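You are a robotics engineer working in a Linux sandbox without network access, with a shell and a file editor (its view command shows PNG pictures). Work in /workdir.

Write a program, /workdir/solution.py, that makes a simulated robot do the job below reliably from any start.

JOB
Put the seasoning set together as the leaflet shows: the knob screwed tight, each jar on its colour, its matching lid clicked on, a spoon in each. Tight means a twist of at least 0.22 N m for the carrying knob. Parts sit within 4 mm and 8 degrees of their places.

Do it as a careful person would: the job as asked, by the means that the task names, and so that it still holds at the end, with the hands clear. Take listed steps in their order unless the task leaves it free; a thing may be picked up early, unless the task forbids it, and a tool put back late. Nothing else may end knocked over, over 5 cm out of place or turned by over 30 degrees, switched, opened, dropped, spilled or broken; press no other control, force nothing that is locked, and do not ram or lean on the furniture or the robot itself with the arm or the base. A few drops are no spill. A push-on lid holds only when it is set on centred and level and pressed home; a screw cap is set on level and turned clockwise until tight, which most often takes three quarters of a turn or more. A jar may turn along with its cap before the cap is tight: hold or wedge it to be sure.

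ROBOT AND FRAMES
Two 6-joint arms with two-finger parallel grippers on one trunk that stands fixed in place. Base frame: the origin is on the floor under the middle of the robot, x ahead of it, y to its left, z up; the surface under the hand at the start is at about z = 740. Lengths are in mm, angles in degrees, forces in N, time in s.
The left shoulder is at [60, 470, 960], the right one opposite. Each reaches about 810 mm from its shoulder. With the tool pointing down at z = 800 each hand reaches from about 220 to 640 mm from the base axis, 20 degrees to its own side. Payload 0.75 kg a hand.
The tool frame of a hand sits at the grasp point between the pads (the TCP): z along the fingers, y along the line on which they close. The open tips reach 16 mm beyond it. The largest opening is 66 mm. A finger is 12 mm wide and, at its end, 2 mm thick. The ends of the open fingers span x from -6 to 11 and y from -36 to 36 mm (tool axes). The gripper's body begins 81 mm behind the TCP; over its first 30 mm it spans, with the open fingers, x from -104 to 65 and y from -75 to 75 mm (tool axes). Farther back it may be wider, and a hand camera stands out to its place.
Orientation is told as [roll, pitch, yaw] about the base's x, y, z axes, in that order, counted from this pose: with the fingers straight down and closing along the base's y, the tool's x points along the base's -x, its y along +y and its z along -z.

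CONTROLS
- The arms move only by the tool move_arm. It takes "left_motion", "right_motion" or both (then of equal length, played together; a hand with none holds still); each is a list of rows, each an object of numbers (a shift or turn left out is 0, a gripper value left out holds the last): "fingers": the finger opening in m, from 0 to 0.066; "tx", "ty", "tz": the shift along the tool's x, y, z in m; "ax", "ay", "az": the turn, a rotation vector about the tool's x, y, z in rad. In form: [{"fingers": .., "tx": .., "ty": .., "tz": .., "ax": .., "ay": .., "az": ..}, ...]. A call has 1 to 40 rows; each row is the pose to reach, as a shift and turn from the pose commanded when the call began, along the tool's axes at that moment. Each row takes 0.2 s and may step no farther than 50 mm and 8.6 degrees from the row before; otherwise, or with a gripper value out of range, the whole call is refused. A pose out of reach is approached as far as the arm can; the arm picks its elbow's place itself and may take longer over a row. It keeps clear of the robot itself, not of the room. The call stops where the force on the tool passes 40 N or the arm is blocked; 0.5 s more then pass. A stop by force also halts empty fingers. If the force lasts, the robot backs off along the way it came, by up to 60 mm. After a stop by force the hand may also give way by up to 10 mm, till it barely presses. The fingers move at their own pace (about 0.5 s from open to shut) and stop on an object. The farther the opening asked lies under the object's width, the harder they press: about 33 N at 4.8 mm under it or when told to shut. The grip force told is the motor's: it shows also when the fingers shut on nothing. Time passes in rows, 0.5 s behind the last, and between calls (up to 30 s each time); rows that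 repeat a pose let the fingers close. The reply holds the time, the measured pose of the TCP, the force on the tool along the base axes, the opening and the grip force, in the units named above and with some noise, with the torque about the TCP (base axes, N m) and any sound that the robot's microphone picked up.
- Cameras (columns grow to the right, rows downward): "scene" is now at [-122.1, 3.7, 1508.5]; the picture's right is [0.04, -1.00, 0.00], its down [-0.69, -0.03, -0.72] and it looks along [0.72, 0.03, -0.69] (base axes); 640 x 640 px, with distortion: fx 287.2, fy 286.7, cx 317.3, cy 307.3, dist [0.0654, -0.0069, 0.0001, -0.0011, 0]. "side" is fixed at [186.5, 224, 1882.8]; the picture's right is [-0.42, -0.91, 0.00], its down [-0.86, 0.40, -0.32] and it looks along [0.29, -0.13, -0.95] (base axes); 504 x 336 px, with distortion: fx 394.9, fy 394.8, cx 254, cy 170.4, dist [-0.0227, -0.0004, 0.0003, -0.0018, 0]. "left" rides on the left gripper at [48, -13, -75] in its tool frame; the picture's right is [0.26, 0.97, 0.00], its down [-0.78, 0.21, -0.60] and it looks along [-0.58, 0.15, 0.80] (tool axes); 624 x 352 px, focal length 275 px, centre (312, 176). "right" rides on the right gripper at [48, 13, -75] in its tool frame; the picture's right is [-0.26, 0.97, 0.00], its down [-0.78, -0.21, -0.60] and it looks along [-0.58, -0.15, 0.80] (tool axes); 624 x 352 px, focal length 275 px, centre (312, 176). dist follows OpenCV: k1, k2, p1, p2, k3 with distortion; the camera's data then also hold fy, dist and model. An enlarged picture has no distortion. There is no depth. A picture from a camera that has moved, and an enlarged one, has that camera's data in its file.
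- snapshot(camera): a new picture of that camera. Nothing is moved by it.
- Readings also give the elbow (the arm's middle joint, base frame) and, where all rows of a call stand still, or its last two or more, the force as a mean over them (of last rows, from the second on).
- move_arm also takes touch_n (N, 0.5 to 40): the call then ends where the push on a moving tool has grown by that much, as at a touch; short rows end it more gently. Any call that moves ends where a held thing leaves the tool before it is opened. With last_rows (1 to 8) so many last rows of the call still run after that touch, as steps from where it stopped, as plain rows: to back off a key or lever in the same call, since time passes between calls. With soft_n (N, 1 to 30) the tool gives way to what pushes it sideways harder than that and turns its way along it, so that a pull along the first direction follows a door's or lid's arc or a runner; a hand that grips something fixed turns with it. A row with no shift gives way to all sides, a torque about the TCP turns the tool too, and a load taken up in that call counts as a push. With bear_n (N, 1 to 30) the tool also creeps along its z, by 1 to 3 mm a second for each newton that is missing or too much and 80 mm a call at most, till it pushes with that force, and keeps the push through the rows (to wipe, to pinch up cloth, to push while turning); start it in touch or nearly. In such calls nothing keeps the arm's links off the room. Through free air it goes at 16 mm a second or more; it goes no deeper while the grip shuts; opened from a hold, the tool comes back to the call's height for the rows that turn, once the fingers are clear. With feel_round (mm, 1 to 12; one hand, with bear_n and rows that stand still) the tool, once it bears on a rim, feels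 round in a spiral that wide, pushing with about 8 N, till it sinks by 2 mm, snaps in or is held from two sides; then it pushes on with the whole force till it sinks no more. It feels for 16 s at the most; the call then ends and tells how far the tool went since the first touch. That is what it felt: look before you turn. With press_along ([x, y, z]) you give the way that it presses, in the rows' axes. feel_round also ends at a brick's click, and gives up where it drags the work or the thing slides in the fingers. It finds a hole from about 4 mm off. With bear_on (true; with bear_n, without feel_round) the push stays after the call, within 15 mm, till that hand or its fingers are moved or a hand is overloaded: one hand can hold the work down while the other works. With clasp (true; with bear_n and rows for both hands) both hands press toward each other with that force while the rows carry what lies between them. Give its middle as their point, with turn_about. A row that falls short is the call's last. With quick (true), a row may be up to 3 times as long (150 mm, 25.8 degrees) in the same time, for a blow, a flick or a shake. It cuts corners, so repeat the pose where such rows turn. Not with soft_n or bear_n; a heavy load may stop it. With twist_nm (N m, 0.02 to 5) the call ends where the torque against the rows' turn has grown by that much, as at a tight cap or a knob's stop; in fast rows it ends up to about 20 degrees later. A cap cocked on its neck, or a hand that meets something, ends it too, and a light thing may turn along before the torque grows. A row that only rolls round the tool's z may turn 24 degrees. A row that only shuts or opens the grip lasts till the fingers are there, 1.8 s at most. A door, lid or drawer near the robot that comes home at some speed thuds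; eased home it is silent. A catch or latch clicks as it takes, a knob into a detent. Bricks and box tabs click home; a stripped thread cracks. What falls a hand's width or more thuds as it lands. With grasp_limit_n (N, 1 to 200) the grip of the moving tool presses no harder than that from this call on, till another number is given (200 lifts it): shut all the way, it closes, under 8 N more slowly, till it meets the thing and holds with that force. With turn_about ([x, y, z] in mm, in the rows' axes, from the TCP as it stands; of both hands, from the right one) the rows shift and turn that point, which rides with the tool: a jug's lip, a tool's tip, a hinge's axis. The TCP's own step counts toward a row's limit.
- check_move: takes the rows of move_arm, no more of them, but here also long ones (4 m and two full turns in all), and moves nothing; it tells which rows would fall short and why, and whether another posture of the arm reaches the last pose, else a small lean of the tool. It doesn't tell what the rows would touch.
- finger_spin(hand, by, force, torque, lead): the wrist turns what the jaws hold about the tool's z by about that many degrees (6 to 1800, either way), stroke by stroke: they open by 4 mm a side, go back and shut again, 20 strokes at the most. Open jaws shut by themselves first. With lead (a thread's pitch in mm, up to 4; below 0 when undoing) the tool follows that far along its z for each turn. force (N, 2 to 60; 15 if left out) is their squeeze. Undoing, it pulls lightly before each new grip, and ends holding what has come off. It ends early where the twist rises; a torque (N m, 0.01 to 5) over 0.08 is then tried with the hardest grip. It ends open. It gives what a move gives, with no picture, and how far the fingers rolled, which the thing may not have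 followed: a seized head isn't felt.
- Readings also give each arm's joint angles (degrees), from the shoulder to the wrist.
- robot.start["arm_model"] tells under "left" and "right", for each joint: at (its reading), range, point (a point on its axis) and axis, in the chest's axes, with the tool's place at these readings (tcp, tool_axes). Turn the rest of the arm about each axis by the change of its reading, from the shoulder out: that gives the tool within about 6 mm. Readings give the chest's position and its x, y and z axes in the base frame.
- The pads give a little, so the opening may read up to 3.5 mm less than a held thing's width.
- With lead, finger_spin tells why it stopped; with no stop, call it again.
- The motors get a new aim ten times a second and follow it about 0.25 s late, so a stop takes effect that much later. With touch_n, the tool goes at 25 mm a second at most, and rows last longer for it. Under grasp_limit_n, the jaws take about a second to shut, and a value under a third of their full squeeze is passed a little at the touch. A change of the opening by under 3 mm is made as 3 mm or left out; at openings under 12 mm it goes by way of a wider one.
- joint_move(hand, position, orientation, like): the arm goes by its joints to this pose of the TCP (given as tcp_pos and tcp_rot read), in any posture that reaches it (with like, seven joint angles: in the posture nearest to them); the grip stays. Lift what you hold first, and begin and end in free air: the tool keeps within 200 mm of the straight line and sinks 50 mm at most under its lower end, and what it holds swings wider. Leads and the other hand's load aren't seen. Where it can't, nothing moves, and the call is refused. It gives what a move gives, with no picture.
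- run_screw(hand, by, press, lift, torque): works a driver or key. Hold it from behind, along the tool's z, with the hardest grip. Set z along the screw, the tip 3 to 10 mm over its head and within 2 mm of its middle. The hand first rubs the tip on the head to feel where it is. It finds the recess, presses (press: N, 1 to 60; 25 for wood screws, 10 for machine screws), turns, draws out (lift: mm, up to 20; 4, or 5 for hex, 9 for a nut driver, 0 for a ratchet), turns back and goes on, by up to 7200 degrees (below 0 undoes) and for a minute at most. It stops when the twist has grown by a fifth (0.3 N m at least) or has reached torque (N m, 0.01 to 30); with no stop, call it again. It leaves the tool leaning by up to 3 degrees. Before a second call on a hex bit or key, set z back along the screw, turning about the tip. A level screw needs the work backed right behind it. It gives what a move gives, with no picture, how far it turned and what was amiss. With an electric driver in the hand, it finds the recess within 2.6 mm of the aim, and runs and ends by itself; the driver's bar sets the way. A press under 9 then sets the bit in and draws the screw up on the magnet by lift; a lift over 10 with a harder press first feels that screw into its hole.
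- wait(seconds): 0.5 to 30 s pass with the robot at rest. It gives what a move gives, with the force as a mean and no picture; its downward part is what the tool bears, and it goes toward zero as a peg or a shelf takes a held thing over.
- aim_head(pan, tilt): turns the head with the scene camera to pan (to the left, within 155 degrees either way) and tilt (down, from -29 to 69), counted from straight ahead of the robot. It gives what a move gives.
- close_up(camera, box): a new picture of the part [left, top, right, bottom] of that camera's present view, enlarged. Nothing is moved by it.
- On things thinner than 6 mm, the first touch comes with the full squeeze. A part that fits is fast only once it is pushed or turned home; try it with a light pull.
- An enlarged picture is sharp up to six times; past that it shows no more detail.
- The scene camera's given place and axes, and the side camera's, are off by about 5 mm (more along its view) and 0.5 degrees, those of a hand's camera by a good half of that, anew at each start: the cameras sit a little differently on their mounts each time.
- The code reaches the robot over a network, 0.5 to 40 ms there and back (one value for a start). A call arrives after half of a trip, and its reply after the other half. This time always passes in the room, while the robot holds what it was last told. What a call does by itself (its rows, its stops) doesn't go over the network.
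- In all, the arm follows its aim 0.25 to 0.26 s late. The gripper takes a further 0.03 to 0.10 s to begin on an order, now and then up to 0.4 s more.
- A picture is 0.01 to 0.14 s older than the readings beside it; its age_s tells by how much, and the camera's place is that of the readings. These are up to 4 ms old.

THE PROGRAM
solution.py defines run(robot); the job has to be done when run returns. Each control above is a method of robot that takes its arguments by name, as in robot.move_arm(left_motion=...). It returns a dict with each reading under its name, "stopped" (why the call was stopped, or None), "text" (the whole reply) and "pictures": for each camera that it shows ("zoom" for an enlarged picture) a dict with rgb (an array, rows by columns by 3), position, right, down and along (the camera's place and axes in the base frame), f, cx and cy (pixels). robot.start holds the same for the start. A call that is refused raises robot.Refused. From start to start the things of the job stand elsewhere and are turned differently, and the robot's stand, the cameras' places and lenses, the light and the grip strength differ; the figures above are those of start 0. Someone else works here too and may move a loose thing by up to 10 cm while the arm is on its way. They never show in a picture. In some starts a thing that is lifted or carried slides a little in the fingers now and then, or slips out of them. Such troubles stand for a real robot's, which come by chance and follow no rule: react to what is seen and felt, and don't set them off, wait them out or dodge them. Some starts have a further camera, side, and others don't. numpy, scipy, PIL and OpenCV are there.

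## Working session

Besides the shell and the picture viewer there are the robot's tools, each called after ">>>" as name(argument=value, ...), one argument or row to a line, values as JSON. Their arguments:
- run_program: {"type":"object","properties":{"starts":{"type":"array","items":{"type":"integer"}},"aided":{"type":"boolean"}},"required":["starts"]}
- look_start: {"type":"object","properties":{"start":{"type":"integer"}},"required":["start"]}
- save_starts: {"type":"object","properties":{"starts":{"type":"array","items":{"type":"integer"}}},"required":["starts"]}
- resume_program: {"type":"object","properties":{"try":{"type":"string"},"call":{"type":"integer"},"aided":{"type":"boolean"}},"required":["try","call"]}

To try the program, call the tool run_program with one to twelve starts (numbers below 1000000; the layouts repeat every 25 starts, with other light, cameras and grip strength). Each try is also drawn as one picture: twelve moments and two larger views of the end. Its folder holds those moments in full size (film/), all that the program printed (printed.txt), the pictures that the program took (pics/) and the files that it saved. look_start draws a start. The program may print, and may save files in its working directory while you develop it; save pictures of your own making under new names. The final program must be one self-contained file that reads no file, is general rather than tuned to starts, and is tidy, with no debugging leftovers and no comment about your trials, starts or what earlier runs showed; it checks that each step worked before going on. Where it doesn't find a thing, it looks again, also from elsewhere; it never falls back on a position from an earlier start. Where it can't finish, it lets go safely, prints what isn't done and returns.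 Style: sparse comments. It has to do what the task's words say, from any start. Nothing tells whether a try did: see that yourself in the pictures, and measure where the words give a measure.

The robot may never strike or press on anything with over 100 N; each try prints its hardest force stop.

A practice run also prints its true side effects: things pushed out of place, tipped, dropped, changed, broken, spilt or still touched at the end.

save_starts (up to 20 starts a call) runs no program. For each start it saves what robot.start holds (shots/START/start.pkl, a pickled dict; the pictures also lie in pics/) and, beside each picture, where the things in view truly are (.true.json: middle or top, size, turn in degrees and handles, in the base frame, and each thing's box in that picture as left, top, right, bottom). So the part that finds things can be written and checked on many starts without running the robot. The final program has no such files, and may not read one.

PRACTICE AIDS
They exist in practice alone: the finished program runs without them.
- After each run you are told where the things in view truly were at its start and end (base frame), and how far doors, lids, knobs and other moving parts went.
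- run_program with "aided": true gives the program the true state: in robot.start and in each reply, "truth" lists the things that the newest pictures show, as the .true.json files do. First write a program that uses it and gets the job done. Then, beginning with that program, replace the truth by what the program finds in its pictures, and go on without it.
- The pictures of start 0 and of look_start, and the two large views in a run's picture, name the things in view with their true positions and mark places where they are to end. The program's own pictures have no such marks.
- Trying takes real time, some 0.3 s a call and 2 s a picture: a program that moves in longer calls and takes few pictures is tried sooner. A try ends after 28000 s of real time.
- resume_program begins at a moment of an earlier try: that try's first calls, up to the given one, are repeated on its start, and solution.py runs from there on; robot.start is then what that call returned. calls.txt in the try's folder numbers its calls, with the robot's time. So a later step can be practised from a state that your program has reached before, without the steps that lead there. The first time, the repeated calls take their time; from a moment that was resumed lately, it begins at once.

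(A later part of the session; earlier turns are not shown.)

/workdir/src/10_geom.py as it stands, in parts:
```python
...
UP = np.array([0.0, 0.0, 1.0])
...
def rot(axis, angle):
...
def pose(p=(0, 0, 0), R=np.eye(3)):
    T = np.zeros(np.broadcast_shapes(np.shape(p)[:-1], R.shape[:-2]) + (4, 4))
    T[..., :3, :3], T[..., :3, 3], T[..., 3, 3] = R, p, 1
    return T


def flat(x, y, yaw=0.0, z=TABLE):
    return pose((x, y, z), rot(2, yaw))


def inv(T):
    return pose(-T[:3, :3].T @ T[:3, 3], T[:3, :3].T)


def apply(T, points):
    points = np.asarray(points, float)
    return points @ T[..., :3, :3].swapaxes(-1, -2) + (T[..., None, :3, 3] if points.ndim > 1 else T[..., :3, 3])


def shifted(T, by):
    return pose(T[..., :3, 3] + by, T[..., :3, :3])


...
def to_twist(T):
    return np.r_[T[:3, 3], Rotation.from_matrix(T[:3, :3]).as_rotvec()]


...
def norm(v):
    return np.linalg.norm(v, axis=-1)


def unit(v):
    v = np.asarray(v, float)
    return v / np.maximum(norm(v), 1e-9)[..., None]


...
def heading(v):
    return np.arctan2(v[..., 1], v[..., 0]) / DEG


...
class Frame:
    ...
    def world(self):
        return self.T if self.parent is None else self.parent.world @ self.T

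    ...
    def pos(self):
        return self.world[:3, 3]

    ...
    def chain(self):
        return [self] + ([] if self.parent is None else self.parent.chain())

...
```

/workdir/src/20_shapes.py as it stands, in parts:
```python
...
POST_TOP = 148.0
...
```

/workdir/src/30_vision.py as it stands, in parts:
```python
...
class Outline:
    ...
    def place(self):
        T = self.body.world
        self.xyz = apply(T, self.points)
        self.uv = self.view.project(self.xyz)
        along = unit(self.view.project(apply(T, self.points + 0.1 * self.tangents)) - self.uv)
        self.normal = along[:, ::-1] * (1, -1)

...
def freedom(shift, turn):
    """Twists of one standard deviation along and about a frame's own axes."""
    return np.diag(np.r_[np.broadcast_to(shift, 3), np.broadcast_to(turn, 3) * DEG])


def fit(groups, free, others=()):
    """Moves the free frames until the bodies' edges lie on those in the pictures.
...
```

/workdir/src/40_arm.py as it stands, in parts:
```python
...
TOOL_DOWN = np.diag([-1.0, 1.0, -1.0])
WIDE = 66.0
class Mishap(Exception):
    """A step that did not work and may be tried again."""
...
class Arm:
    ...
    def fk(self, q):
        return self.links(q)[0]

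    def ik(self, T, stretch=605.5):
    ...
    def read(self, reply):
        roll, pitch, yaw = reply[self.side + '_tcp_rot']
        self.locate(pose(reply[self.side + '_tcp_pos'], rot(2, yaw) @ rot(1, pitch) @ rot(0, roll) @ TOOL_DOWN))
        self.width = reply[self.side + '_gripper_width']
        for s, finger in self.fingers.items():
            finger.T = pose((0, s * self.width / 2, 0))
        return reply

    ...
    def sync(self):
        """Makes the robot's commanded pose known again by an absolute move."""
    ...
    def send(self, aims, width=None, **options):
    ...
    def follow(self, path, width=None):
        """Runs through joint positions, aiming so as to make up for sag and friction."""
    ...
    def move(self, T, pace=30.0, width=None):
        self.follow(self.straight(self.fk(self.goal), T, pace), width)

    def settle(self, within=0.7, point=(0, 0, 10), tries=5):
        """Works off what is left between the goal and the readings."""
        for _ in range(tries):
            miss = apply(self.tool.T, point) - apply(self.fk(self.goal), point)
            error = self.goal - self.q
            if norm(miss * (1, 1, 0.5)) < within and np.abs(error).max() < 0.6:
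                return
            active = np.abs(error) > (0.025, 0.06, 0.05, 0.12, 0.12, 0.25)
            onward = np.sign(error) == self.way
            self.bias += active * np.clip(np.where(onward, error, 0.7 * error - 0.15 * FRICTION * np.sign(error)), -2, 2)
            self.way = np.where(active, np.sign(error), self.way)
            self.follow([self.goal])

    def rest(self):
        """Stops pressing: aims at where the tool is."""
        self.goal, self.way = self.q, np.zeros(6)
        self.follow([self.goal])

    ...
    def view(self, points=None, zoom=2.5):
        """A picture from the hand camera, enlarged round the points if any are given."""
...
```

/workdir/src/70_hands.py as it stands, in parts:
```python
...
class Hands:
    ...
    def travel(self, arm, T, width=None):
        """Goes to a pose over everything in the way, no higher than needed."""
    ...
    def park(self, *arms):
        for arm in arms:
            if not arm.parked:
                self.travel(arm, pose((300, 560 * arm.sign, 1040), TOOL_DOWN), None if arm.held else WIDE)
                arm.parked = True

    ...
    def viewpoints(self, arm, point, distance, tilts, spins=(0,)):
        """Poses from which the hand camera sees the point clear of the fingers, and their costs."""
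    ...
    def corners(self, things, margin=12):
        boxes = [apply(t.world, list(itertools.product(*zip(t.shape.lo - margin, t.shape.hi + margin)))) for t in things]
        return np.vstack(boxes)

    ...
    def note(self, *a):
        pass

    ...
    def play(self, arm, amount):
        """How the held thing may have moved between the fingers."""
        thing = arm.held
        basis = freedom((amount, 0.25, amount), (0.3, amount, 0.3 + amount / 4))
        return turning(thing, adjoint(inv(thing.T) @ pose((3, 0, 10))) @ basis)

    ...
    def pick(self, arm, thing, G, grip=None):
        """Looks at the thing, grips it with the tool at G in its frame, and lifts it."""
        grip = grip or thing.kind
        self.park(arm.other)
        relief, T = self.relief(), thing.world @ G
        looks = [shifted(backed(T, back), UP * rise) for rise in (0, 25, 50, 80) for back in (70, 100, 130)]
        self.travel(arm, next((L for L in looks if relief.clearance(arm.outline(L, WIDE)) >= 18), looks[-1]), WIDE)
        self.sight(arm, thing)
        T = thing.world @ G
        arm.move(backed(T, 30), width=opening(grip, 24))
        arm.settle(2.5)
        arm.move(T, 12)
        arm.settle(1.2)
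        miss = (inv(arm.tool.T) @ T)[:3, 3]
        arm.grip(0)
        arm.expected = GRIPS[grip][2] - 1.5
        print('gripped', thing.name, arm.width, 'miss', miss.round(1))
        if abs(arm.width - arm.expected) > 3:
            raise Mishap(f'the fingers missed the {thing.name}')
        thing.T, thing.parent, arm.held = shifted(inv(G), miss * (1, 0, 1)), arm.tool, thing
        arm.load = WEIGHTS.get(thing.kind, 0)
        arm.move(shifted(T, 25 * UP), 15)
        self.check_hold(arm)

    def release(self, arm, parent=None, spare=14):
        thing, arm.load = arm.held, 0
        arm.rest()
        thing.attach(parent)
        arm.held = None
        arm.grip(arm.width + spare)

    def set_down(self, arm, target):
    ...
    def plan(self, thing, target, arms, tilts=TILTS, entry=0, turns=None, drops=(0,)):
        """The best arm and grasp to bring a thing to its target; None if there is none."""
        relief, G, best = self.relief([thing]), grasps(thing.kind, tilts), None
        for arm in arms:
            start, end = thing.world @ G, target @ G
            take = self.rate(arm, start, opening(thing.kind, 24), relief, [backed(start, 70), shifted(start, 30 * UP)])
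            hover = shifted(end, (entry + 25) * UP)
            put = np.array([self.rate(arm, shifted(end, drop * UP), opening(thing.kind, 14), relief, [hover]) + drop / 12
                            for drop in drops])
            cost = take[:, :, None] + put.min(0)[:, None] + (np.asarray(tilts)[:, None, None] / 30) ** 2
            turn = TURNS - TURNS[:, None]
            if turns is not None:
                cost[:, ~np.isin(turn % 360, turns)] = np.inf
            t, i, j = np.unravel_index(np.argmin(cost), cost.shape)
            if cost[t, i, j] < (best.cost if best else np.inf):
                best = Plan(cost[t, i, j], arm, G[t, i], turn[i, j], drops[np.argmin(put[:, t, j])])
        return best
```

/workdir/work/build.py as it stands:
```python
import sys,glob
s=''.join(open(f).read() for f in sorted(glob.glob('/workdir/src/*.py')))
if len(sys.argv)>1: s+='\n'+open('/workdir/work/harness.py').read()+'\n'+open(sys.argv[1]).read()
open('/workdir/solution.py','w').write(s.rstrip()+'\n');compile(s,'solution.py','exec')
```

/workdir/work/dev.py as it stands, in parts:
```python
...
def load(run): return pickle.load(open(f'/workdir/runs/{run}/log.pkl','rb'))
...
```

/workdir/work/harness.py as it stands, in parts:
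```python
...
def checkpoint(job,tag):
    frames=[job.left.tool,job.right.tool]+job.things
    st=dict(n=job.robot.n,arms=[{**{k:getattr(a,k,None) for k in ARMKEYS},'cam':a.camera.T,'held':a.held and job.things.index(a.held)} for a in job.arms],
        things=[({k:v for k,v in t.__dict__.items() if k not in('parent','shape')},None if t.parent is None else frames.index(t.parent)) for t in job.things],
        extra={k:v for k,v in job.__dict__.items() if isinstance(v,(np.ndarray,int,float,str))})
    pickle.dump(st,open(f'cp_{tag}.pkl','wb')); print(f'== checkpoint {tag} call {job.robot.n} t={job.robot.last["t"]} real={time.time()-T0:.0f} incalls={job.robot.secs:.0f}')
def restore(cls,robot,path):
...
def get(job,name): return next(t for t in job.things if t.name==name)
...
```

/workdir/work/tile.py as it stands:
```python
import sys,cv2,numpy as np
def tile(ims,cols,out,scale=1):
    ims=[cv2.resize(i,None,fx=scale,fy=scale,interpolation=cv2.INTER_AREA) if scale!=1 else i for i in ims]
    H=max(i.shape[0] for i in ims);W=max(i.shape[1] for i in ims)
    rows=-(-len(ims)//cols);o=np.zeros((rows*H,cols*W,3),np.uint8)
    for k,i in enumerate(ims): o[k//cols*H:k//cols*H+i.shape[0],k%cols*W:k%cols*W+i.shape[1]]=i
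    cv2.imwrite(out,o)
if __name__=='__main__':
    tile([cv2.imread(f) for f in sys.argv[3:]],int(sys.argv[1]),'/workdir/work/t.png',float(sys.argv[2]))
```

>>> run_program(
  starts=[0],
  aided=true,
)

```text
start 0: the program ran to its end; ended at 137 s after 99 calls; force stops 0; side effects: none; picture: runs/009_start0/film.png
truly, at the start (base frame, mm): seasoning stand base middle [511.0, -15.0, 815.0], turned -89.0 degrees; short spacer middle [308.0, -146.0, 751.0], turned -127.0 degrees; jar guard middle [517.0, 187.0, 754.0], turned -4.0 degrees; long spacer middle [343.0, -76.0, 775.0], turned 94.0 degrees; red spoon jar middle [432.0, -365.0, 775.0], turned 132.0 degrees; stopper spoon middle [563.0, 540.0, 755.0], turned -12.0 degrees; yellow spoon jar middle [343.0, 2.0, 775.0], turned 177.0 degrees; stopper spoon middle [420.0, 459.0, 756.0], turned 104.0 degrees; green spoon jar middle [683.0, -83.0, 775.0], turned -24.0 degrees; stopper spoon middle [633.0, 348.0, 756.0], turned -24.0 degrees; blue spoon jar middle [622.0, -203.0, 775.0], turned -167.0 degrees; stopper spoon middle [675.0, 294.0, 755.0], turned -111.0 degrees; carrying knob middle [375.0, 78.0, 756.0], turned -19.0 degrees; red jar lid middle [525.0, -178.0, 747.0], turned 104.0 degrees; yellow jar lid middle [331.0, -388.0, 747.0], turned -106.0 degrees; green jar lid middle [637.0, -342.0, 747.0], turned 119.0 degrees
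truly, at the end (base frame, mm): seasoning stand base middle [511.0, -15.0, 815.0], turned -89.0 degrees; short spacer middle [490.0, -281.0, 751.0], turned -158.0 degrees; jar guard middle [517.0, 187.0, 754.0], turned -4.0 degrees; long spacer middle [288.0, -243.0, 775.0], turned 75.0 degrees; red spoon jar middle [432.0, -365.0, 775.0], turned 132.0 degrees; stopper spoon middle [563.0, 540.0, 755.0], turned -12.0 degrees; yellow spoon jar middle [541.0, -368.0, 775.0], turned 131.0 degrees; stopper spoon middle [420.0, 459.0, 756.0], turned 104.0 degrees; green spoon jar middle [683.0, -83.0, 775.0], turned -24.0 degrees; stopper spoon middle [633.0, 348.0, 756.0], turned -24.0 degrees; blue spoon jar middle [622.0, -203.0, 775.0], turned -167.0 degrees; stopper spoon middle [675.0, 294.0, 755.0], turned -111.0 degrees; carrying knob middle [466.0, -460.0, 756.0], turned -23.0 degrees; red jar lid middle [525.0, -178.0, 747.0], turned 104.0 degrees; yellow jar lid middle [331.0, -388.0, 747.0], turned -106.0 degrees; green jar lid middle [637.0, -342.0, 747.0], turned 119.0 degrees
[('stand', array([511., -15.])), ('short spacer', array([ 308., -146.])), ('guard', array([517., 187.])), ('long spacer', array([343., -76.])), ('red jar', array([ 432., -365.])), ('yellow jar', array([343.,   2.])), ('green jar', array([683., -83.])), ('blue jar', array([ 622., -203.])), ('knob', array([375.,  78.])), ('red lid', array([ 525., -178.])), ('yellow lid', array([ 331., -388.])), ('green lid', array([ 637., -342.])), ('blue lid', array([ 390., -270.]))]
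camera 0.9852941176470589 [-2.63 -1.83 -2.74  0.02 -0.04  0.03]
camera 1.0 [ 0.5   2.53 -4.24 -0.01 -0.03  0.16]
[9] calibrate [0.86]
[11] calibrate [0.91]
[13] calibrate [0.86]
[16] calibrate [0.91]
[18] calibrate [0.92]
[20] calibrate [0.91]
[24] calibrate [0.87]
[26] calibrate [0.88]
[28] calibrate [0.91]
[30] calibrate [0.91]
[32] calibrate [0.87]
[34] calibrate [0.94]
offsets [-1.03  0.79 -0.5   3.06  0.11 -1.57  0.77  0.77 -0.58 -1.77  0.12 -0.95 -1.2  -0.62 -0.04] misfit [1.9 1.2 0.9 1.5 1.1 1.4 0.4 0.5 0.8 0.8 0.6 0.8]
[[  0.02   1.     0.   510.36]
 [ -1.     0.02   0.   -13.81]
 [  0.     0.     1.   740.  ]
 [  0.     0.     0.     1.  ]]
== checkpoint cal call 34 t=60.7 real=87 incalls=84
long spacer [ 290. -240.] 0.005486749838172686 -285.0 [ 0. -0. -1.]
[36] sight long spacer [0.73]
gripped long spacer 16.3 miss [0.3 0.2 1.5]
[42] hold long spacer [0.92] [ 0.6 -0.1 -1.9  0.8  0.7  0. ]
put [ 288.1  -242.33  740.  ]
short spacer [ 490. -280.] 0.00011557052590665692 -157.5 [-0.  0. -1.]
[49] sight short spacer [0.57]
gripped short spacer 16.6 miss [-1.1  0.2 -0.6]
[55] hold short spacer [0.78] [-0.3  0.1 -2.  -0.  -2.   0. ]
put [ 489.44 -280.03  740.  ]
yellow jar [ 540. -370.] 0.0006628660037759138 -45.0 [ 0.  0. -1.]
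[62] sight yellow jar [0.76]
gripped yellow jar 51.1 miss [ 0.9 -0.2  1.6]
[74] hold yellow jar [0.75] [ 0.2  0.  -1.  -0.1  0.1 -0. ]
put [ 539.63 -369.04  740.  ]
knob [ 470. -460.] 0.9439561817285982 -22.5 [ 0.24  0.24 -0.94]
[81] sight knob [0.83]
gripped knob 32.6 miss [-0.1  0.2 -2. ]
[93] hold knob [0.82] [ 0.6  0.5 -2.4 -0.5  0.7 -0. ]
put [ 467.15 -459.45  740.  ]
== checkpoint clear call 99 t=137.3 real=220 incalls=216
```

```bash
cd /workdir && ls runs/009_start0 | head -40; python3 work/tile.py 3 0.62 runs/009_start0/n00{09,20,36,42,49,55,62,74,93}_*.jpg; cat > work/mv.py <<'E'
import pickle,sys,numpy as np
np.set_printoptions(precision=2,suppress=True,linewidth=220,floatmode='fixed',sign=' ')
M=pickle.load(open(f'runs/{sys.argv[1]}/moves.pkl','rb'));a,b=map(int,sys.argv[2:4])
for m in M:
    if a<=m['n']<=b: print(m['n'],m['side'][0],f"{m['rows']:2d} t{m['t']:.1f}",'e',m['goal']-m['q'],''.join('-0+'[int(w)+1] for w in m['way']),'miss',m['miss'].round(1),'F',np.round(m['F']).astype(int),'w',m['w'])
E
python3 work/mv.py 009_start0 35 99
```

```text
calls.txt
cp_cal.pkl
cp_clear.pkl
film
film.png
moves.pkl
n0009_1.jpg
n0011_2.jpg
n0013_3.jpg
n0016_4.jpg
n0018_5.jpg
n0020_6.jpg
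n0024_7.jpg
n0026_8.jpg
n0028_9.jpg
n0030_0.jpg
n0032_1.jpg
n0034_2.jpg
n0036_3.jpg
n0042_4.jpg
n0049_5.jpg
n0055_6.jpg
n0062_7.jpg
n0074_8.jpg
n0081_9.jpg
n0093_0.jpg
pics
printed.txt
solution.py
35 r 21 t65.7 e [-0.04  0.16 -0.12  0.18  0.13 -0.13] -+-++- miss [ 0.30 -0.10  0.80] F [-7 -9  0] w 65.9
37 r  3 t66.9 e [ 0.07  0.17  0.15  0.01 -0.13  0.09] ++++-+ miss [ 0.90  0.30  2.10] F [ 1  2  4] w 42.2
38 r  4 t68.2 e [ 0.01  0.28 -0.19  0.03  0.21  0.04] ++++-+ miss [ 0.30  0.10  1.50] F [ 2  2  3] w 42.2
39 r  1 t69.7 e [ 0.02  0.20 -0.14 -0.07  0.12  0.10] ++++-+ miss [ 0.00  0.10  1.10] F [ 0  0  5] w 16.3
40 r  1 t70.4 e [ 0.02  0.19 -0.14 -0.07  0.13  0.10] ++++-+ miss [ 0.00  0.10  1.00] F [-1 -1  6] w 16.3
41 r  3 t71.5 e [ 0.03 -0.03 -0.18  0.02  0.20 -0.03] +--+++ miss [-0.00 -0.60 -1.10] F [ 0  0 -6] w 16.3
43 r 10 t74.1 e [-0.02 -0.39  0.37  0.13 -0.42 -0.12] -++--+ miss [ 0.40  0.10 -0.90] F [ 1  2  4] w 16.3
44 r  4 t75.4 e [ 0.03 -0.16  0.30 -0.01 -0.67  0.11] -++--+ miss [-0.30 -0.50  0.10] F [ 1  1  7] w 16.3
45 r  1 t76.2 e [ 0.03  0.02  0.02 -0.01 -0.45  0.13] 000000 miss [-0.90 -1.00  0.20] F [-2 -1 -1] w 16.3
46 r  1 t77.1 e [ 0.07  0.02  0.02 -0.01 -0.25  0.17] 000000 miss [-0.20 -0.70  0.20] F [-1 -1  0] w 30.3
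47 r  3 t78.3 e [ 0.10  0.21 -0.03  0.02 -0.08  0.08] 0--++- miss [ 0.40 -0.50  1.10] F [ 0 -1 -7] w 30.3
48 r  4 t79.7 e [ 0.16  0.19 -0.19 -0.10  0.01  0.30] ++-++- miss [ 0.20 -1.20  0.50] F [-5 -6  2] w 65.9
50 r  3 t80.9 e [ 0.14 -0.05  0.00 -0.07 -0.30  0.31] +++--+ miss [-0.00 -1.40 -0.30] F [ 0  0  4] w 42.2
51 r  4 t82.2 e [ 0.05 -0.01 -0.14 -0.07  0.01  0.23] +++--+ miss [-0.50 -1.00 -0.60] F [ 0  0  4] w 42.2
52 r  1 t83.2 e [ 0.06 -0.02 -0.18 -0.07  0.25  0.24] +++--+ miss [-0.10 -0.60 -0.80] F [ 2  2  7] w 16.6
53 r  1 t83.9 e [ 0.06 -0.02 -0.18 -0.07  0.25  0.24] +++--+ miss [-0.10 -0.60 -0.80] F [ 2  2  7] w 16.6
54 r  3 t85.0 e [-0.04 -0.03 -0.09  0.19 -0.03 -0.12] +---++ miss [-0.30 -0.80 -0.50] F [ 0  0 -7] w 16.6
56 r  7 t87.0 e [-0.02  0.21 -0.17  0.34  0.14 -0.33] -+--++ miss [ 0.30 -0.70  1.00] F [-8 -4  2] w 17.0
57 r  4 t88.3 e [-0.04  0.41 -0.47  0.02  0.34  0.02] -++--+ miss [-0.70  0.00  1.50] F [ 2  1  2] w 17.0
58 r  1 t89.0 e [ 0.01 -0.01 -0.01  0.00  0.02 -0.09] 000000 miss [-0.00 -0.10 -0.10] F [ 2  0 -3] w 17.0
59 r  1 t90.0 e [-0.00  0.00 -0.00  0.00  0.00 -0.10] 000000 miss [ 0.00  0.00  0.00] F [ 2  1 -3] w 31.1
60 r  3 t91.1 e [-0.02 -0.07  0.06  0.09  0.22 -0.25] 0--0+0 miss [ 0.90  0.30 -0.30] F [ 1  0 -6] w 31.1
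61 r 12 t94.2 e [-0.08  0.26 -0.39 -0.16  0.41  0.20] ++-0+- miss [-1.10  0.80  0.50] F [ -8 -14  -1] w 65.9
63 r  3 t95.3 e [-0.05 -0.14  0.86 -0.05 -0.51  0.15] ++++-- miss [ 0.50  2.20  3.00] F [ 1  2  4] w 65.9
64 r  1 t96.0 e [-0.04 -0.15 -0.29 -0.06  0.25  0.18] --++-- miss [-1.00 -0.40 -2.90] F [ 9 14 -1] w 65.9
65 r  4 t97.4 e [-0.02  0.33 -0.92  0.00  0.61  0.01] -+++-- miss [-1.10 -1.40 -1.30] F [ 2  2  3] w 65.9
66 r  1 t98.1 e [-0.01 -0.37  0.13  0.01 -0.13 -0.01] -+-++- miss [-0.50 -0.70 -2.90] F [ -7 -11   2] w 65.9
67 r  1 t98.8 e [ 0.01 -0.47  0.27 -0.20 -0.19  0.19] --++-- miss [-0.70 -0.20 -3.20] F [ 5  9 -5] w 65.9
68 r  1 t99.5 e [ 0.00  0.01 -0.33  0.22  0.23  0.15] --+--- miss [ 0.20 -1.10 -1.50] F [10 15 -3] w 65.9
69 r  1 t100.4 e [ 0.04  0.13 -0.28  0.22  0.16  0.19] ---++- miss [ 0.70 -1.00 -0.10] F [ 1  0 -4] w 65.9
70 r  1 t101.2 e [ 0.01  0.10  0.11 -0.09 -0.00  0.26] ++-++- miss [ 0.30  0.90  1.60] F [ -7 -11   0] w 65.9
71 r  1 t102.6 e [-0.02  0.09  0.25 -0.31  0.18  0.21] ++-++- miss [ 0.10  2.50  2.10] F [ 4  7  2] w 51.1
72 r  1 t103.3 e [-0.02  0.09  0.25 -0.31  0.18  0.21] ++-++- miss [ 0.10  2.50  2.10] F [ 5  6  2] w 51.1
73 r  3 t104.4 e [-0.03 -0.02 -0.07 -0.27  0.01  0.07] +--++- miss [-1.20  0.30 -0.50] F [ 0  2 -6] w 51.1
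75 r 16 t108.2 e [ 0.07  0.41 -0.09 -0.31  0.08 -0.03] -+++-- miss [ 0.60  0.50  3.10] F [ 2  1  2] w 51.1
76 r  4 t109.6 e [ 0.04  0.31 -0.15 -0.25  0.14  0.00] -+++-- miss [ 0.30  0.50  2.00] F [ 0  0  2] w 51.1
77 r  1 t110.3 e [ 0.01 -0.00  0.01 -0.11 -0.20 -0.04] 000000 miss [-0.70  0.10 -0.00] F [ 2  1 -3] w 51.1
78 r  1 t111.2 e [ 0.03  0.01  0.02 -0.23 -0.14  0.14] 000000 miss [-0.40  0.40  0.20] F [ 0  0 -2] w 65.1
79 r  3 t112.3 e [ 0.01  0.31 -0.40 -0.18  0.39  0.02] 0--0+0 miss [-0.40  0.40  0.80] F [ 0  0 -6] w 65.1
80 r 18 t116.6 e [-0.23  0.23  0.26 -0.14  0.03 -0.26] +++--+ miss [-1.80  2.90  3.90] F [ 1  2  4] w 65.1
82 r  3 t117.8 e [-0.07  0.21  0.49  0.06 -0.42 -0.20] -+---- miss [ 0.30  1.70  4.90] F [ -8 -14   2] w 58.1
83 r  1 t118.5 e [-0.02  0.05  0.25 -0.14  0.34 -0.11] -++--- miss [ 0.40  2.60  2.20] F [ 0  1  3] w 58.1
84 r  1 t119.2 e [ 0.11 -0.01 -0.01 -0.21 -0.12  0.16] -++-+- miss [ 0.30 -0.80 -0.40] F [ 0  1  3] w 58.1
85 r  4 t120.5 e [ 0.03  0.23 -0.63  0.19  0.07 -0.18] -+-+-- miss [-0.20 -2.20 -0.90] F [ -8 -14   2] w 58.1
86 r  1 t121.2 e [ 0.02 -0.03  0.11 -0.50  0.27  0.38] ++-+-- miss [-0.70  1.60  0.20] F [-3 -5  2] w 58.1
87 r  1 t122.0 e [ 0.05 -0.30  0.19  0.05 -0.56 -0.33] +++-++ miss [ 0.00 -2.20 -2.50] F [ -8 -14   3] w 58.1
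88 r  1 t122.7 e [ 0.03 -0.25  0.10  0.11 -0.30  0.27] +-+--- miss [ 0.10 -1.60 -2.30] F [ 1  1 -4] w 58.1
89 r  1 t123.4 e [ 0.06 -0.26  0.13  0.02  0.18  0.37] +-+--+ miss [ 0.70  0.10 -1.90] F [ 6 12 -5] w 58.1
90 r  1 t124.8 e [ 0.04 -0.23  0.27  0.04  0.01 -0.29] +-+--+ miss [ 0.80  0.30 -0.90] F [ 5  9  0] w 32.6
91 r  1 t125.5 e [ 0.02 -0.16  0.17  0.14  0.10 -0.37] +-+--+ miss [ 0.80  0.40 -0.60] F [ 4  8  0] w 32.6
92 r  3 t126.7 e [ 0.05 -0.09  0.07 -0.08  0.76  0.01] +--++- miss [ 1.10  2.30 -0.00] F [ 5 10 -6] w 32.6
94 r 25 t132.5 e [ 0.13  0.04 -0.21  0.04  0.81 -0.22] -+++-- miss [ 1.00 -2.20  0.10] F [ 1 -1  4] w 32.6
95 r  1 t133.2 e [ 0.02 -0.08 -0.02 -0.21  0.17  0.26] ++-++- miss [ 0.20 -0.20 -0.50] F [-7  0  2] w 32.6
96 r  4 t134.5 e [-0.27  0.14 -0.11  2.04  0.08 -2.35] ++++-- miss [-1.10  0.20  0.10] F [ 0  0  4] w 32.6
97 r  1 t135.2 e [-0.04 -0.01 -0.06  0.30 -0.27 -0.32] 000000 miss [-1.40  0.60 -0.60] F [-3  0 -3] w 32.6
98 r  1 t136.2 e [-0.00 -0.03  0.04  1.34 -0.35 -1.20] 000000 miss [-1.40 -0.50 -0.70] F [ 0  0 -3] w 46.2
99 r  3 t137.3 e [-0.01  0.12 -0.01  0.51 -0.04 -0.55] 0---++ miss [-0.10 -0.40  0.60] F [-1  1 -7] w 46.2
```

View /workdir/work/t.png

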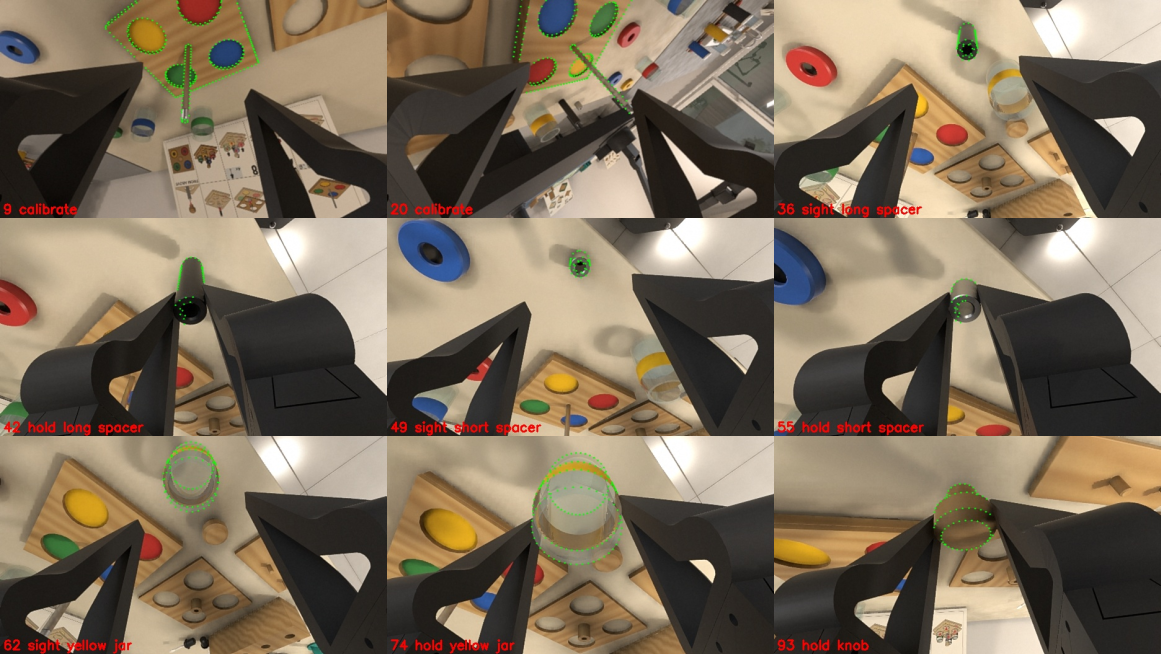

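```bash
cd /workdir && cat > work/e2.py <<'E'
def experiment(robot):
    job=restore(Hands,robot,'/workdir/runs/009_start0/cp_clear.pkl');a=job.right;r=job.robot
    job.travel(a,pose((380,-100,900),rot(2,49)@TOOL_DOWN));a.sync()
    def show(tag):
        qa=a.ik(a.aim);q=a.q-a.offset
        print(f'{tag:10s}','aim-q',qa-q,'q',q-q0,'p',a.fk(q)[:3,3]-p0,np.delete(r.last['right_joint angles'],2))
    q0=a.q-a.offset;p0=a.fk(q0)[:3,3];show('start')
    for k in range(2): a.send([a.aim]);show('zero')
    for k in range(5): a.send([shifted(a.aim,(0,0,-.002))]);show('tiny')
    for k in range(6): a.send([shifted(a.aim,(0,0,-.3))]);show('z-.3')
    for k in range(6): a.send([shifted(a.aim,(0,0,-.3))]*4);show('z-.3 hold')
    for k in range(8): a.send([a.fk(a.ik(a.aim)+(.06,0,0,0,0,0))]);show('q1')
    for k in range(8): a.send([a.fk(a.ik(a.aim)+(0,0,.15,0,0,0))]);show('q3')
    for k in range(6): a.send([a.fk(a.ik(a.aim)+(0,0,0,0,.12,0))]);show('q5')
    aim=a.aim
    for k in range(5):
        turn = Rotation.from_matrix(aim[:3, :3] @ TOOL_DOWN).as_euler('xyz', degrees=True)
        try: a.read(r.joint_move(hand='right',position=aim[:3,3].tolist(),orientation=turn.tolist()));show('jm')
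        except r.Refused as e: print(e)
        aim=a.aim=a.fk(a.ik(a.aim)+(.06,0,0,0,0,0))
E
python3 work/build.py work/e2.py; sed -n '60,66p' runs/009_start0/calls.txt | cut -c1-400
```

```text
60 91.1 s move_arm
61 94.2 s move_arm
62 94.2 s snapshot
63 95.3 s move_arm
64 96.0 s move_arm
65 97.4 s move_arm
66 98.1 s move_arm
```

>>> resume_program(
  try="009_start0",
  call=99,
  aided=true,
)

```text
start 0: the program ran to its end; ended at 178 s after 48 calls; force stops 0; side effects: none; picture: runs/010_start0/film.png
truly, at the start (base frame, mm): seasoning stand base middle [511.0, -15.0, 815.0], turned -89.0 degrees; short spacer middle [308.0, -146.0, 751.0], turned -127.0 degrees; jar guard middle [517.0, 187.0, 754.0], turned -4.0 degrees; long spacer middle [343.0, -76.0, 775.0], turned 94.0 degrees; red spoon jar middle [432.0, -365.0, 775.0], turned 132.0 degrees; stopper spoon middle [563.0, 540.0, 755.0], turned -12.0 degrees; yellow spoon jar middle [343.0, 2.0, 775.0], turned 177.0 degrees; stopper spoon middle [420.0, 459.0, 756.0], turned 104.0 degrees; green spoon jar middle [683.0, -83.0, 775.0], turned -24.0 degrees; stopper spoon middle [633.0, 348.0, 756.0], turned -24.0 degrees; blue spoon jar middle [622.0, -203.0, 775.0], turned -167.0 degrees; stopper spoon middle [675.0, 294.0, 755.0], turned -111.0 degrees; carrying knob middle [375.0, 78.0, 756.0], turned -19.0 degrees; red jar lid middle [525.0, -178.0, 747.0], turned 104.0 degrees; yellow jar lid middle [331.0, -388.0, 747.0], turned -106.0 degrees; green jar lid middle [637.0, -342.0, 747.0], turned 119.0 degrees
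truly, at the end (base frame, mm): seasoning stand base middle [511.0, -15.0, 815.0], turned -89.0 degrees; short spacer middle [490.0, -281.0, 751.0], turned -158.0 degrees; jar guard middle [517.0, 187.0, 754.0], turned -4.0 degrees; long spacer middle [288.0, -243.0, 775.0], turned 75.0 degrees; red spoon jar middle [432.0, -365.0, 775.0], turned 132.0 degrees; stopper spoon middle [563.0, 540.0, 755.0], turned -12.0 degrees; yellow spoon jar middle [541.0, -368.0, 775.0], turned 131.0 degrees; stopper spoon middle [420.0, 459.0, 756.0], turned 104.0 degrees; green spoon jar middle [683.0, -83.0, 775.0], turned -24.0 degrees; stopper spoon middle [633.0, 348.0, 756.0], turned -24.0 degrees; blue spoon jar middle [622.0, -203.0, 775.0], turned -167.0 degrees; stopper spoon middle [675.0, 294.0, 755.0], turned -111.0 degrees; carrying knob middle [466.0, -460.0, 756.0], turned -23.0 degrees; red jar lid middle [525.0, -178.0, 747.0], turned 104.0 degrees; yellow jar lid middle [331.0, -388.0, 747.0], turned -106.0 degrees; green jar lid middle [637.0, -342.0, 747.0], turned 119.0 degrees
     aim-q [ 0.18 -0.4  -0.28  0.01  0.23  0.02] q [ 0.15  0.39  0.06  0.   -0.45 -0.06] p [-0.4  1.5 -3.6] [48.8 29.7 77.8  1.6 72.   1.2]
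q3         aim-q [ 0.13 -0.44 -0.26 -0.1   0.1  -0.  ] q [ 0.21  0.43  0.19  0.12 -0.32 -0.04] p [-1.8  1.2 -4.6] [48.8 29.8 78.   1.8 72.1  1.2]
q3         aim-q [ 0.13 -0.48 -0.12 -0.1   0.04 -0.  ] q [ 0.21  0.46  0.2   0.12 -0.26 -0.04] p [-2.   1.  -4.9] [48.8 29.8 78.   1.8 72.1  1.2]
q3         aim-q [ 0.13 -0.5  -0.15 -0.11  0.04  0.  ] q [ 0.2   0.49  0.37  0.13 -0.26 -0.04] p [-2.6  0.3 -6. ] [48.8 29.8 78.3  1.8 72.1  1.2]
q3         aim-q [ 0.14 -0.54 -0.25 -0.12  0.14  0.02] q [ 0.19  0.53  0.62  0.13 -0.36 -0.06] p [-3.2 -0.5 -7.6] [48.8 29.8 78.6  1.8 71.9  1.2]
q3         aim-q [ 0.11 -0.47 -0.46 -0.13  0.23 -0.01] q [ 0.23  0.46  0.99  0.14 -0.45 -0.03] p [-4.4 -1.4 -8.8] [48.8 29.8 78.8  1.8 71.9  1.2]
q5         aim-q [ 0.11 -0.48 -0.47 -0.13  0.27 -0.01] q [ 0.22  0.47  1.    0.15 -0.37 -0.03] p [-4.6 -1.7 -8.9] [48.8 29.8 78.8  1.8 72.   1.2]
q5         aim-q [ 0.11 -0.48 -0.47 -0.13  0.39 -0.01] q [ 0.22  0.47  1.    0.15 -0.37 -0.03] p [-4.6 -1.7 -8.9] [48.8 29.8 78.8  1.8 72.   1.2]
q5         aim-q [ 0.11 -0.46 -0.53 -0.13  0.54 -0.01] q [ 0.22  0.44  1.05  0.15 -0.4  -0.03] p [-4.7 -1.8 -9. ] [48.8 29.8 78.8  1.8 72.   1.2]
q5         aim-q [ 0.13 -0.47 -0.73 -0.14  0.58 -0.09] q [ 0.2   0.46  1.26  0.16 -0.32  0.05] p [ -5.5  -2.9 -10.1] [48.8 29.8 79.1  1.8 72.   1.2]
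q5         aim-q [ 0.1  -0.47 -0.77 -0.15  0.24  0.18] q [ 0.23  0.46  1.3   0.16  0.14 -0.22] p [ -6.9  -4.1 -10.3] [48.8 29.8 79.1  1.8 72.5  1.1]
q5         aim-q [ 0.1  -0.47 -0.77 -0.15  0.36  0.18] q [ 0.23  0.46  1.3   0.16  0.14 -0.22] p [ -6.9  -4.1 -10.3] [48.8 29.8 79.1  1.8 72.6  1.1]
jm         aim-q [ 0.11 -0.49 -0.75 -0.15  0.35  0.18] q [ 0.22  0.47  1.28  0.16  0.15 -0.22] p [ -6.8  -4.1 -10.3] [48.8 29.8 79.1  1.8 72.6  1.1]
jm         aim-q [ 0.17 -0.49 -0.75 -0.15  0.35  0.18] q [ 0.22  0.47  1.28  0.16  0.15 -0.22] p [ -6.8  -4.1 -10.3] [48.8 29.8 79.1  1.8 72.6  1.1]
jm         aim-q [ 0.23 -0.49 -0.75 -0.15  0.35  0.18] q [ 0.22  0.47  1.28  0.16  0.15 -0.22] p [ -6.8  -4.1 -10.3] [48.8 29.8 79.1  1.8 72.6  1.1]
jm         aim-q [ 0.2  -0.48 -0.75 -0.14  0.35  0.19] q [ 0.31  0.47  1.28  0.16  0.15 -0.23] p [ -7.4  -3.6 -10.3] [48.9 29.8 79.1  1.8 72.6  1.1]
jm         aim-q [ 0.22 -0.43 -0.84 -0.15  0.38  0.16] q [ 0.35  0.42  1.36  0.16  0.12 -0.2 ] p [ -7.8  -3.6 -10.3] [49.  29.8 79.   1.8 72.6  1.1]
```

```bash
cd /workdir; cut -c1-170 runs/010_start0/printed.txt | head -33
```

```text
start      aim-q [-0.15 -0.22 -1.04  0.01  0.36 -0.02] q [0. 0. 0. 0. 0. 0.] p [0. 0. 0.] [48.6 29.3 77.8  1.7 72.4  1.3]
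zero       aim-q [-0.14 -0.25 -1.    0.01  0.34 -0.02] q [-0.    0.03 -0.05 -0.    0.02 -0.  ] p [0.1 0.1 0. ] [48.6 29.3 77.7  1.7 72.4  1.3]
zero       aim-q [-0.14 -0.24 -0.99  0.01  0.32 -0.02] q [-0.    0.02 -0.06 -0.    0.03  0.  ] p [0.1 0.1 0.1] [48.6 29.3 77.7  1.7 72.4  1.3]
tiny       aim-q [-0.14 -0.27 -0.94  0.01  0.3  -0.02] q [-0.    0.05 -0.1  -0.    0.05 -0.  ] p [0.2 0.2 0.1] [48.6 29.4 77.7  1.7 72.5  1.3]
tiny       aim-q [-0.13 -0.28 -0.92  0.01  0.29 -0.01] q [-0.01  0.06 -0.12 -0.    0.06 -0.01] p [0.3 0.2 0.1] [48.6 29.4 77.7  1.7 72.5  1.3]
tiny       aim-q [-0.14 -0.24 -0.94  0.01  0.28 -0.02] q [-0.01  0.02 -0.1  -0.    0.08 -0.01] p [0.2 0.1 0.3] [48.6 29.4 77.7  1.7 72.5  1.3]
tiny       aim-q [-0.14 -0.26 -0.92  0.01  0.27 -0.02] q [-0.    0.04 -0.12 -0.    0.09  0.  ] p [0.2 0.2 0.3] [48.6 29.4 77.6  1.7 72.5  1.3]
tiny       aim-q [-0.13 -0.27 -0.9   0.01  0.26 -0.01] q [-0.01  0.05 -0.14 -0.    0.09 -0.01] p [0.3 0.2 0.3] [48.6 29.4 77.6  1.7 72.5  1.3]
z-.3       aim-q [-0.13 -0.25 -0.87  0.01  0.21 -0.02] q [-0.01  0.05 -0.14 -0.    0.09 -0.01] p [0.3 0.2 0.3] [48.6 29.4 77.6  1.7 72.5  1.3]
z-.3       aim-q [-0.13 -0.25 -0.81  0.01  0.15 -0.01] q [-0.02  0.06 -0.17 -0.    0.1  -0.02] p [0.4 0.2 0.3] [48.6 29.4 77.6  1.7 72.5  1.3]
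z-.3       aim-q [-0.13 -0.23 -0.78  0.01  0.11 -0.01] q [-0.02  0.06 -0.17 -0.    0.1  -0.02] p [0.4 0.2 0.3] [48.6 29.4 77.6  1.7 72.5  1.3]
z-.3       aim-q [-0.13 -0.22 -0.76  0.01  0.07 -0.01] q [-0.02  0.07 -0.16 -0.    0.09 -0.02] p [0.4 0.2 0.2] [48.6 29.4 77.6  1.7 72.5  1.3]
z-.3       aim-q [-0.12 -0.23 -0.68  0.01  0.01 -0.01] q [-0.02  0.1  -0.2  -0.    0.11 -0.02] p [0.5 0.3 0.2] [48.6 29.4 77.6  1.7 72.4  1.3]
z-.3       aim-q [-0.12 -0.23 -0.64  0.01 -0.03 -0.  ] q [-0.03  0.12 -0.22 -0.    0.1  -0.03] p [0.6 0.3 0.1] [48.6 29.5 77.6  1.7 72.4  1.3]
z-.3 hold  aim-q [-0.12 -0.23 -0.63  0.01 -0.05 -0.01] q [-0.03  0.13 -0.2  -0.    0.07 -0.03] p [ 0.6  0.3 -0.1] [48.6 29.5 77.6  1.7 72.4  1.3]
z-.3 hold  aim-q [-0.12 -0.22 -0.61  0.02 -0.08 -0.01] q [-0.03  0.13 -0.19 -0.    0.05 -0.03] p [ 0.6  0.3 -0.2] [48.6 29.5 77.6  1.6 72.4  1.3]
z-.3 hold  aim-q [-0.11 -0.28 -0.48  0.02 -0.15  0.  ] q [-0.04  0.21 -0.28 -0.    0.07 -0.04] p [ 0.9  0.5 -0.4] [48.6 29.5 77.6  1.6 72.4  1.3]
z-.3 hold  aim-q [-0.1  -0.28 -0.44  0.02 -0.19  0.01] q [-0.05  0.23 -0.29 -0.    0.06 -0.05] p [ 1.   0.5 -0.5] [48.6 29.5 77.6  1.6 72.4  1.3]
z-.3 hold  aim-q [-0.1  -0.27 -0.43  0.02 -0.2  -0.09] q [-0.05  0.24 -0.27 -0.    0.03  0.05] p [ 1.   0.5 -0.7] [48.6 29.5 77.6  1.6 72.4  1.3]
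z-.3 hold  aim-q [-0.09 -0.27 -0.39  0.02 -0.24 -0.08] q [-0.06  0.26 -0.28 -0.    0.02  0.04] p [ 1.1  0.5 -0.8] [48.6 29.6 77.6  1.6 72.3  1.3]
q1         aim-q [-0.03 -0.28 -0.4   0.02 -0.22 -0.08] q [-0.06  0.27 -0.27 -0.    0.    0.04] p [ 1.1  0.5 -0.9] [48.6 29.6 77.6  1.6 72.3  1.3]
q1         aim-q [ 0.03 -0.3  -0.43  0.02 -0.18 -0.08] q [-0.06  0.29 -0.24 -0.   -0.04  0.04] p [ 1.1  0.5 -1.2] [48.6 29.6 77.6  1.6 72.3  1.3]
q1         aim-q [ 0.09 -0.33 -0.39  0.02 -0.18 -0.08] q [-0.06  0.32 -0.28 -0.   -0.04  0.04] p [ 1.2  0.6 -1.3] [48.6 29.6 77.6  1.6 72.3  1.3]
q1         aim-q [ 0.14 -0.33 -0.42  0.02 -0.06 -0.09] q [-0.04  0.31 -0.25 -0.   -0.16  0.05] p [ 1.3  0.9 -1.4] [48.6 29.6 77.6  1.6 72.2  1.4]
q1         aim-q [ 0.2  -0.33 -0.43  0.02 -0.04 -0.09] q [-0.04  0.32 -0.24 -0.   -0.18  0.05] p [ 1.3  0.9 -1.5] [48.6 29.6 77.6  1.6 72.2  1.4]
q1         aim-q [ 0.26 -0.41 -0.41  0.02 -0.09  0.01] q [-0.04  0.39 -0.27  0.   -0.13 -0.05] p [ 1.2  0.8 -2. ] [48.6 29.7 77.6  1.6 72.2  1.2]
q1         aim-q [ 0.32 -0.41 -0.42  0.01 -0.08  0.01] q [-0.04  0.4  -0.26  0.   -0.14 -0.05] p [ 1.2  0.8 -2.1] [48.6 29.7 77.6  1.6 72.2  1.2]
q1         aim-q [ 0.18 -0.42 -0.44  0.01 -0.05  0.01] q [ 0.16  0.41 -0.23  0.   -0.17 -0.05] p [-0.1  1.9 -2.3] [48.8 29.7 77.6  1.6 72.2  1.2]
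q3         aim-q [ 0.18 -0.41 -0.37  0.01  0.02  0.01] q [ 0.16  0.4  -0.16  0.   -0.24 -0.05] p [-0.2  1.8 -2.6] [48.8 29.7 77.6  1.6 72.2  1.2]
q3         aim-q [ 0.18 -0.4  -0.34  0.01  0.13  0.02] q [ 0.15  0.39 -0.04  0.   -0.35 -0.06] p [-0.3  1.6 -3.1] [48.8 29.7 77.7  1.6 72.1  1.2]
q3         aim-q [ 0.18 -0.4  -0.28  0.01  0.23  0.02] q [ 0.15  0.39  0.06  0.   -0.45 -0.06] p [-0.4  1.5 -3.6] [48.8 29.7 77.8  1.6 72.   1.2]
q3         aim-q [ 0.13 -0.44 -0.26 -0.1   0.1  -0.  ] q [ 0.21  0.43  0.19  0.12 -0.32 -0.04] p [-1.8  1.2 -4.6] [48.8 29.8 78.   1.8 72.1  1.2]
q3         aim-q [ 0.13 -0.48 -0.12 -0.1   0.04 -0.  ] q [ 0.21  0.46  0.2   0.12 -0.26 -0.04] p [-2.   1.  -4.9] [48.8 29.8 78.   1.8 72.1  1.2]
```

```bash
cd /workdir && python3 - <<'E'
s=open('src/40_arm.py').read()
a=s.index('    def settle(');b=s.index('    def rest(')
s=s[:a]+'''    def miss(self, point=(0, 0, 10)):
        return apply(self.tool.T, point) - apply(self.fk(self.goal), point)

    def settle(self, within, T=None, point=(0, 0, 10), tries=4):
        """Comes down to the goal anew, each joint from the same side, until little is left to make up for."""
        goal = self.goal if T is None else self.ik(T)
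        rise = self.ik(shifted(self.fk(goal), 7 * UP)) - goal
        rise = np.where(rise < 0, -1, 1) * np.maximum(np.abs(rise), (0.45, 0.4, 0.5, 0, 0.6, 0))
        for _ in range(tries):
            if T is None:
                if norm(self.miss(point) * (1, 1, 0.4)) < within and np.abs(self.goal - self.q).max() < 1:
                    return
                self.bias += np.clip(self.goal - self.q, -2, 2)
            T = None
            self.follow([goal + rise * s for s in (1, 0.6, 0.25, 0)])

'''+s[b:]
open('src/40_arm.py','w').write(s)
s=open('src/70_hands.py').read()
s=s.replace("        arm.settle(1.2)\n","")
s+='''    def watch(self, arm, point, distance):
        """Brings the idle arm's camera to look at a point from the side."""
        poses, cost = self.viewpoints(arm, point, distance, (35, 45, 55))
        ahead = unit((point - arm.other.camera.pos)[:2])
        cost += 2 * np.abs(unit(point[:2] - poses[:, :2, 3]) @ ahead) - 2 * poses[:, 2, 2]
        if len(poses):
            self.travel(arm, poses[np.argmin(cost)], WIDE)
        return len(poses) > 0

    def measure(self, arm, stand, mark, watched):
        """Measures the held thing and the stand together, by one camera or both."""
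        thing, other = arm.held, arm.other
        stand.T = flat(*stand.pos[:2], heading(stand.T[:3, 0]))
        built = [t for t in self.things if stand in t.chain()]
        views = [arm.view()]
        free = {stand: freedom((4, 4, 1.5), (0.25, 0.25, 1.5)), thing: self.play(arm, 1.0)}
        if watched:
            views.append(other.view(np.vstack([self.corners([stand], 0), mark + 40 * UP])))
            free[other.tool] = freedom(1.5, 0.35)
        before = inv(stand.world) @ thing.world
        outlines, _ = fit([(v, bodies, 6) for v in views for bodies in (built, [thing])], free, self.things)
        for v in views:
            self.note('measure ' + thing.name, v, outlines, to_twist(inv(before) @ inv(stand.world) @ thing.world))

    def line_up(self, arm, stand, place, entry, watched):
        """Brings the held thing to just above the point where it enters its place on the stand."""
        thing = arm.held

        def tool(height):
            return shifted(stand.world @ place, height * UP) @ inv(thing.T)

        self.travel(arm, tool(entry + 22))
        mark = apply(stand.world @ place, entry * UP)
        watched = watched and self.watch(arm.other, mark - 30 * UP, 270)
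        self.measure(arm, stand, mark, watched)
        arm.settle(0.6, tool(entry + 6), thing.T[:3, 3])
        self.measure(arm, stand, mark, watched)
        off = (thing.pos - apply(stand.world, place[:3, 3]))[:2]
        print('off', off)
        if norm(off) > 0.9:
            arm.settle(0.6, tool(entry + 6), thing.T[:3, 3])
        return tool


'''
s=s.replace("        return best\n\n\n    def watch","        return best\n\n    def watch")
open('src/70_hands.py','w').write(s)
E
cat > work/e3.py <<'E'
def thread(job,name,z,arms,turns=None):
    stand=get(job,'stand');t=get(job,name);place=flat(0,0,0,z);entry=POST_TOP-z
    p=job.plan(t,stand.world@place,arms,entry=entry,turns=turns,drops=(0,10,20,30,40,50));print(name,p.cost,p.arm.side,p.turn,p.drop,p.grasp[:3,2])
    a=p.arm;job.pick(a,t,p.grasp)
    tool=job.line_up(a,stand,place@flat(0,0,p.turn,0),entry,True)
    a.move(tool(entry-12),7);print('in',a.miss(t.T[:3,3]))
    if a.miss()[2]>5: raise Mishap('blocked')
    a.move(tool(p.drop-2),20);print('down',a.miss(t.T[:3,3]))
    job.release(a,stand);t.T=place
    a.move(shifted(a.fk(a.goal),30*UP),15)
    job.park(a.other)
def experiment(robot):
    job=restore(Hands,robot,'/workdir/runs/009_start0/cp_clear.pkl');a=job.right;r=job.robot
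    stand=get(job,'stand');tg=flat(400,-80,49-90)
    p=job.plan(stand,tg,[a],turns=(0,90,180,270));print(p.cost,p.turn,p.grasp[:3,2])
    job.pick(a,stand,p.grasp);job.set_down(a,tg@flat(0,0,p.turn,0));print(stand.T)
    checkpoint(job,'stand')
    thread(job,'short spacer',14.5,job.arms);checkpoint(job,'short')
    thread(job,'guard',36.5,job.arms,(0,90,180,270));checkpoint(job,'guard')
    thread(job,'long spacer',64.5,job.arms);checkpoint(job,'long')
E
python3 work/build.py work/e3.py
```

```text
(no output)
```

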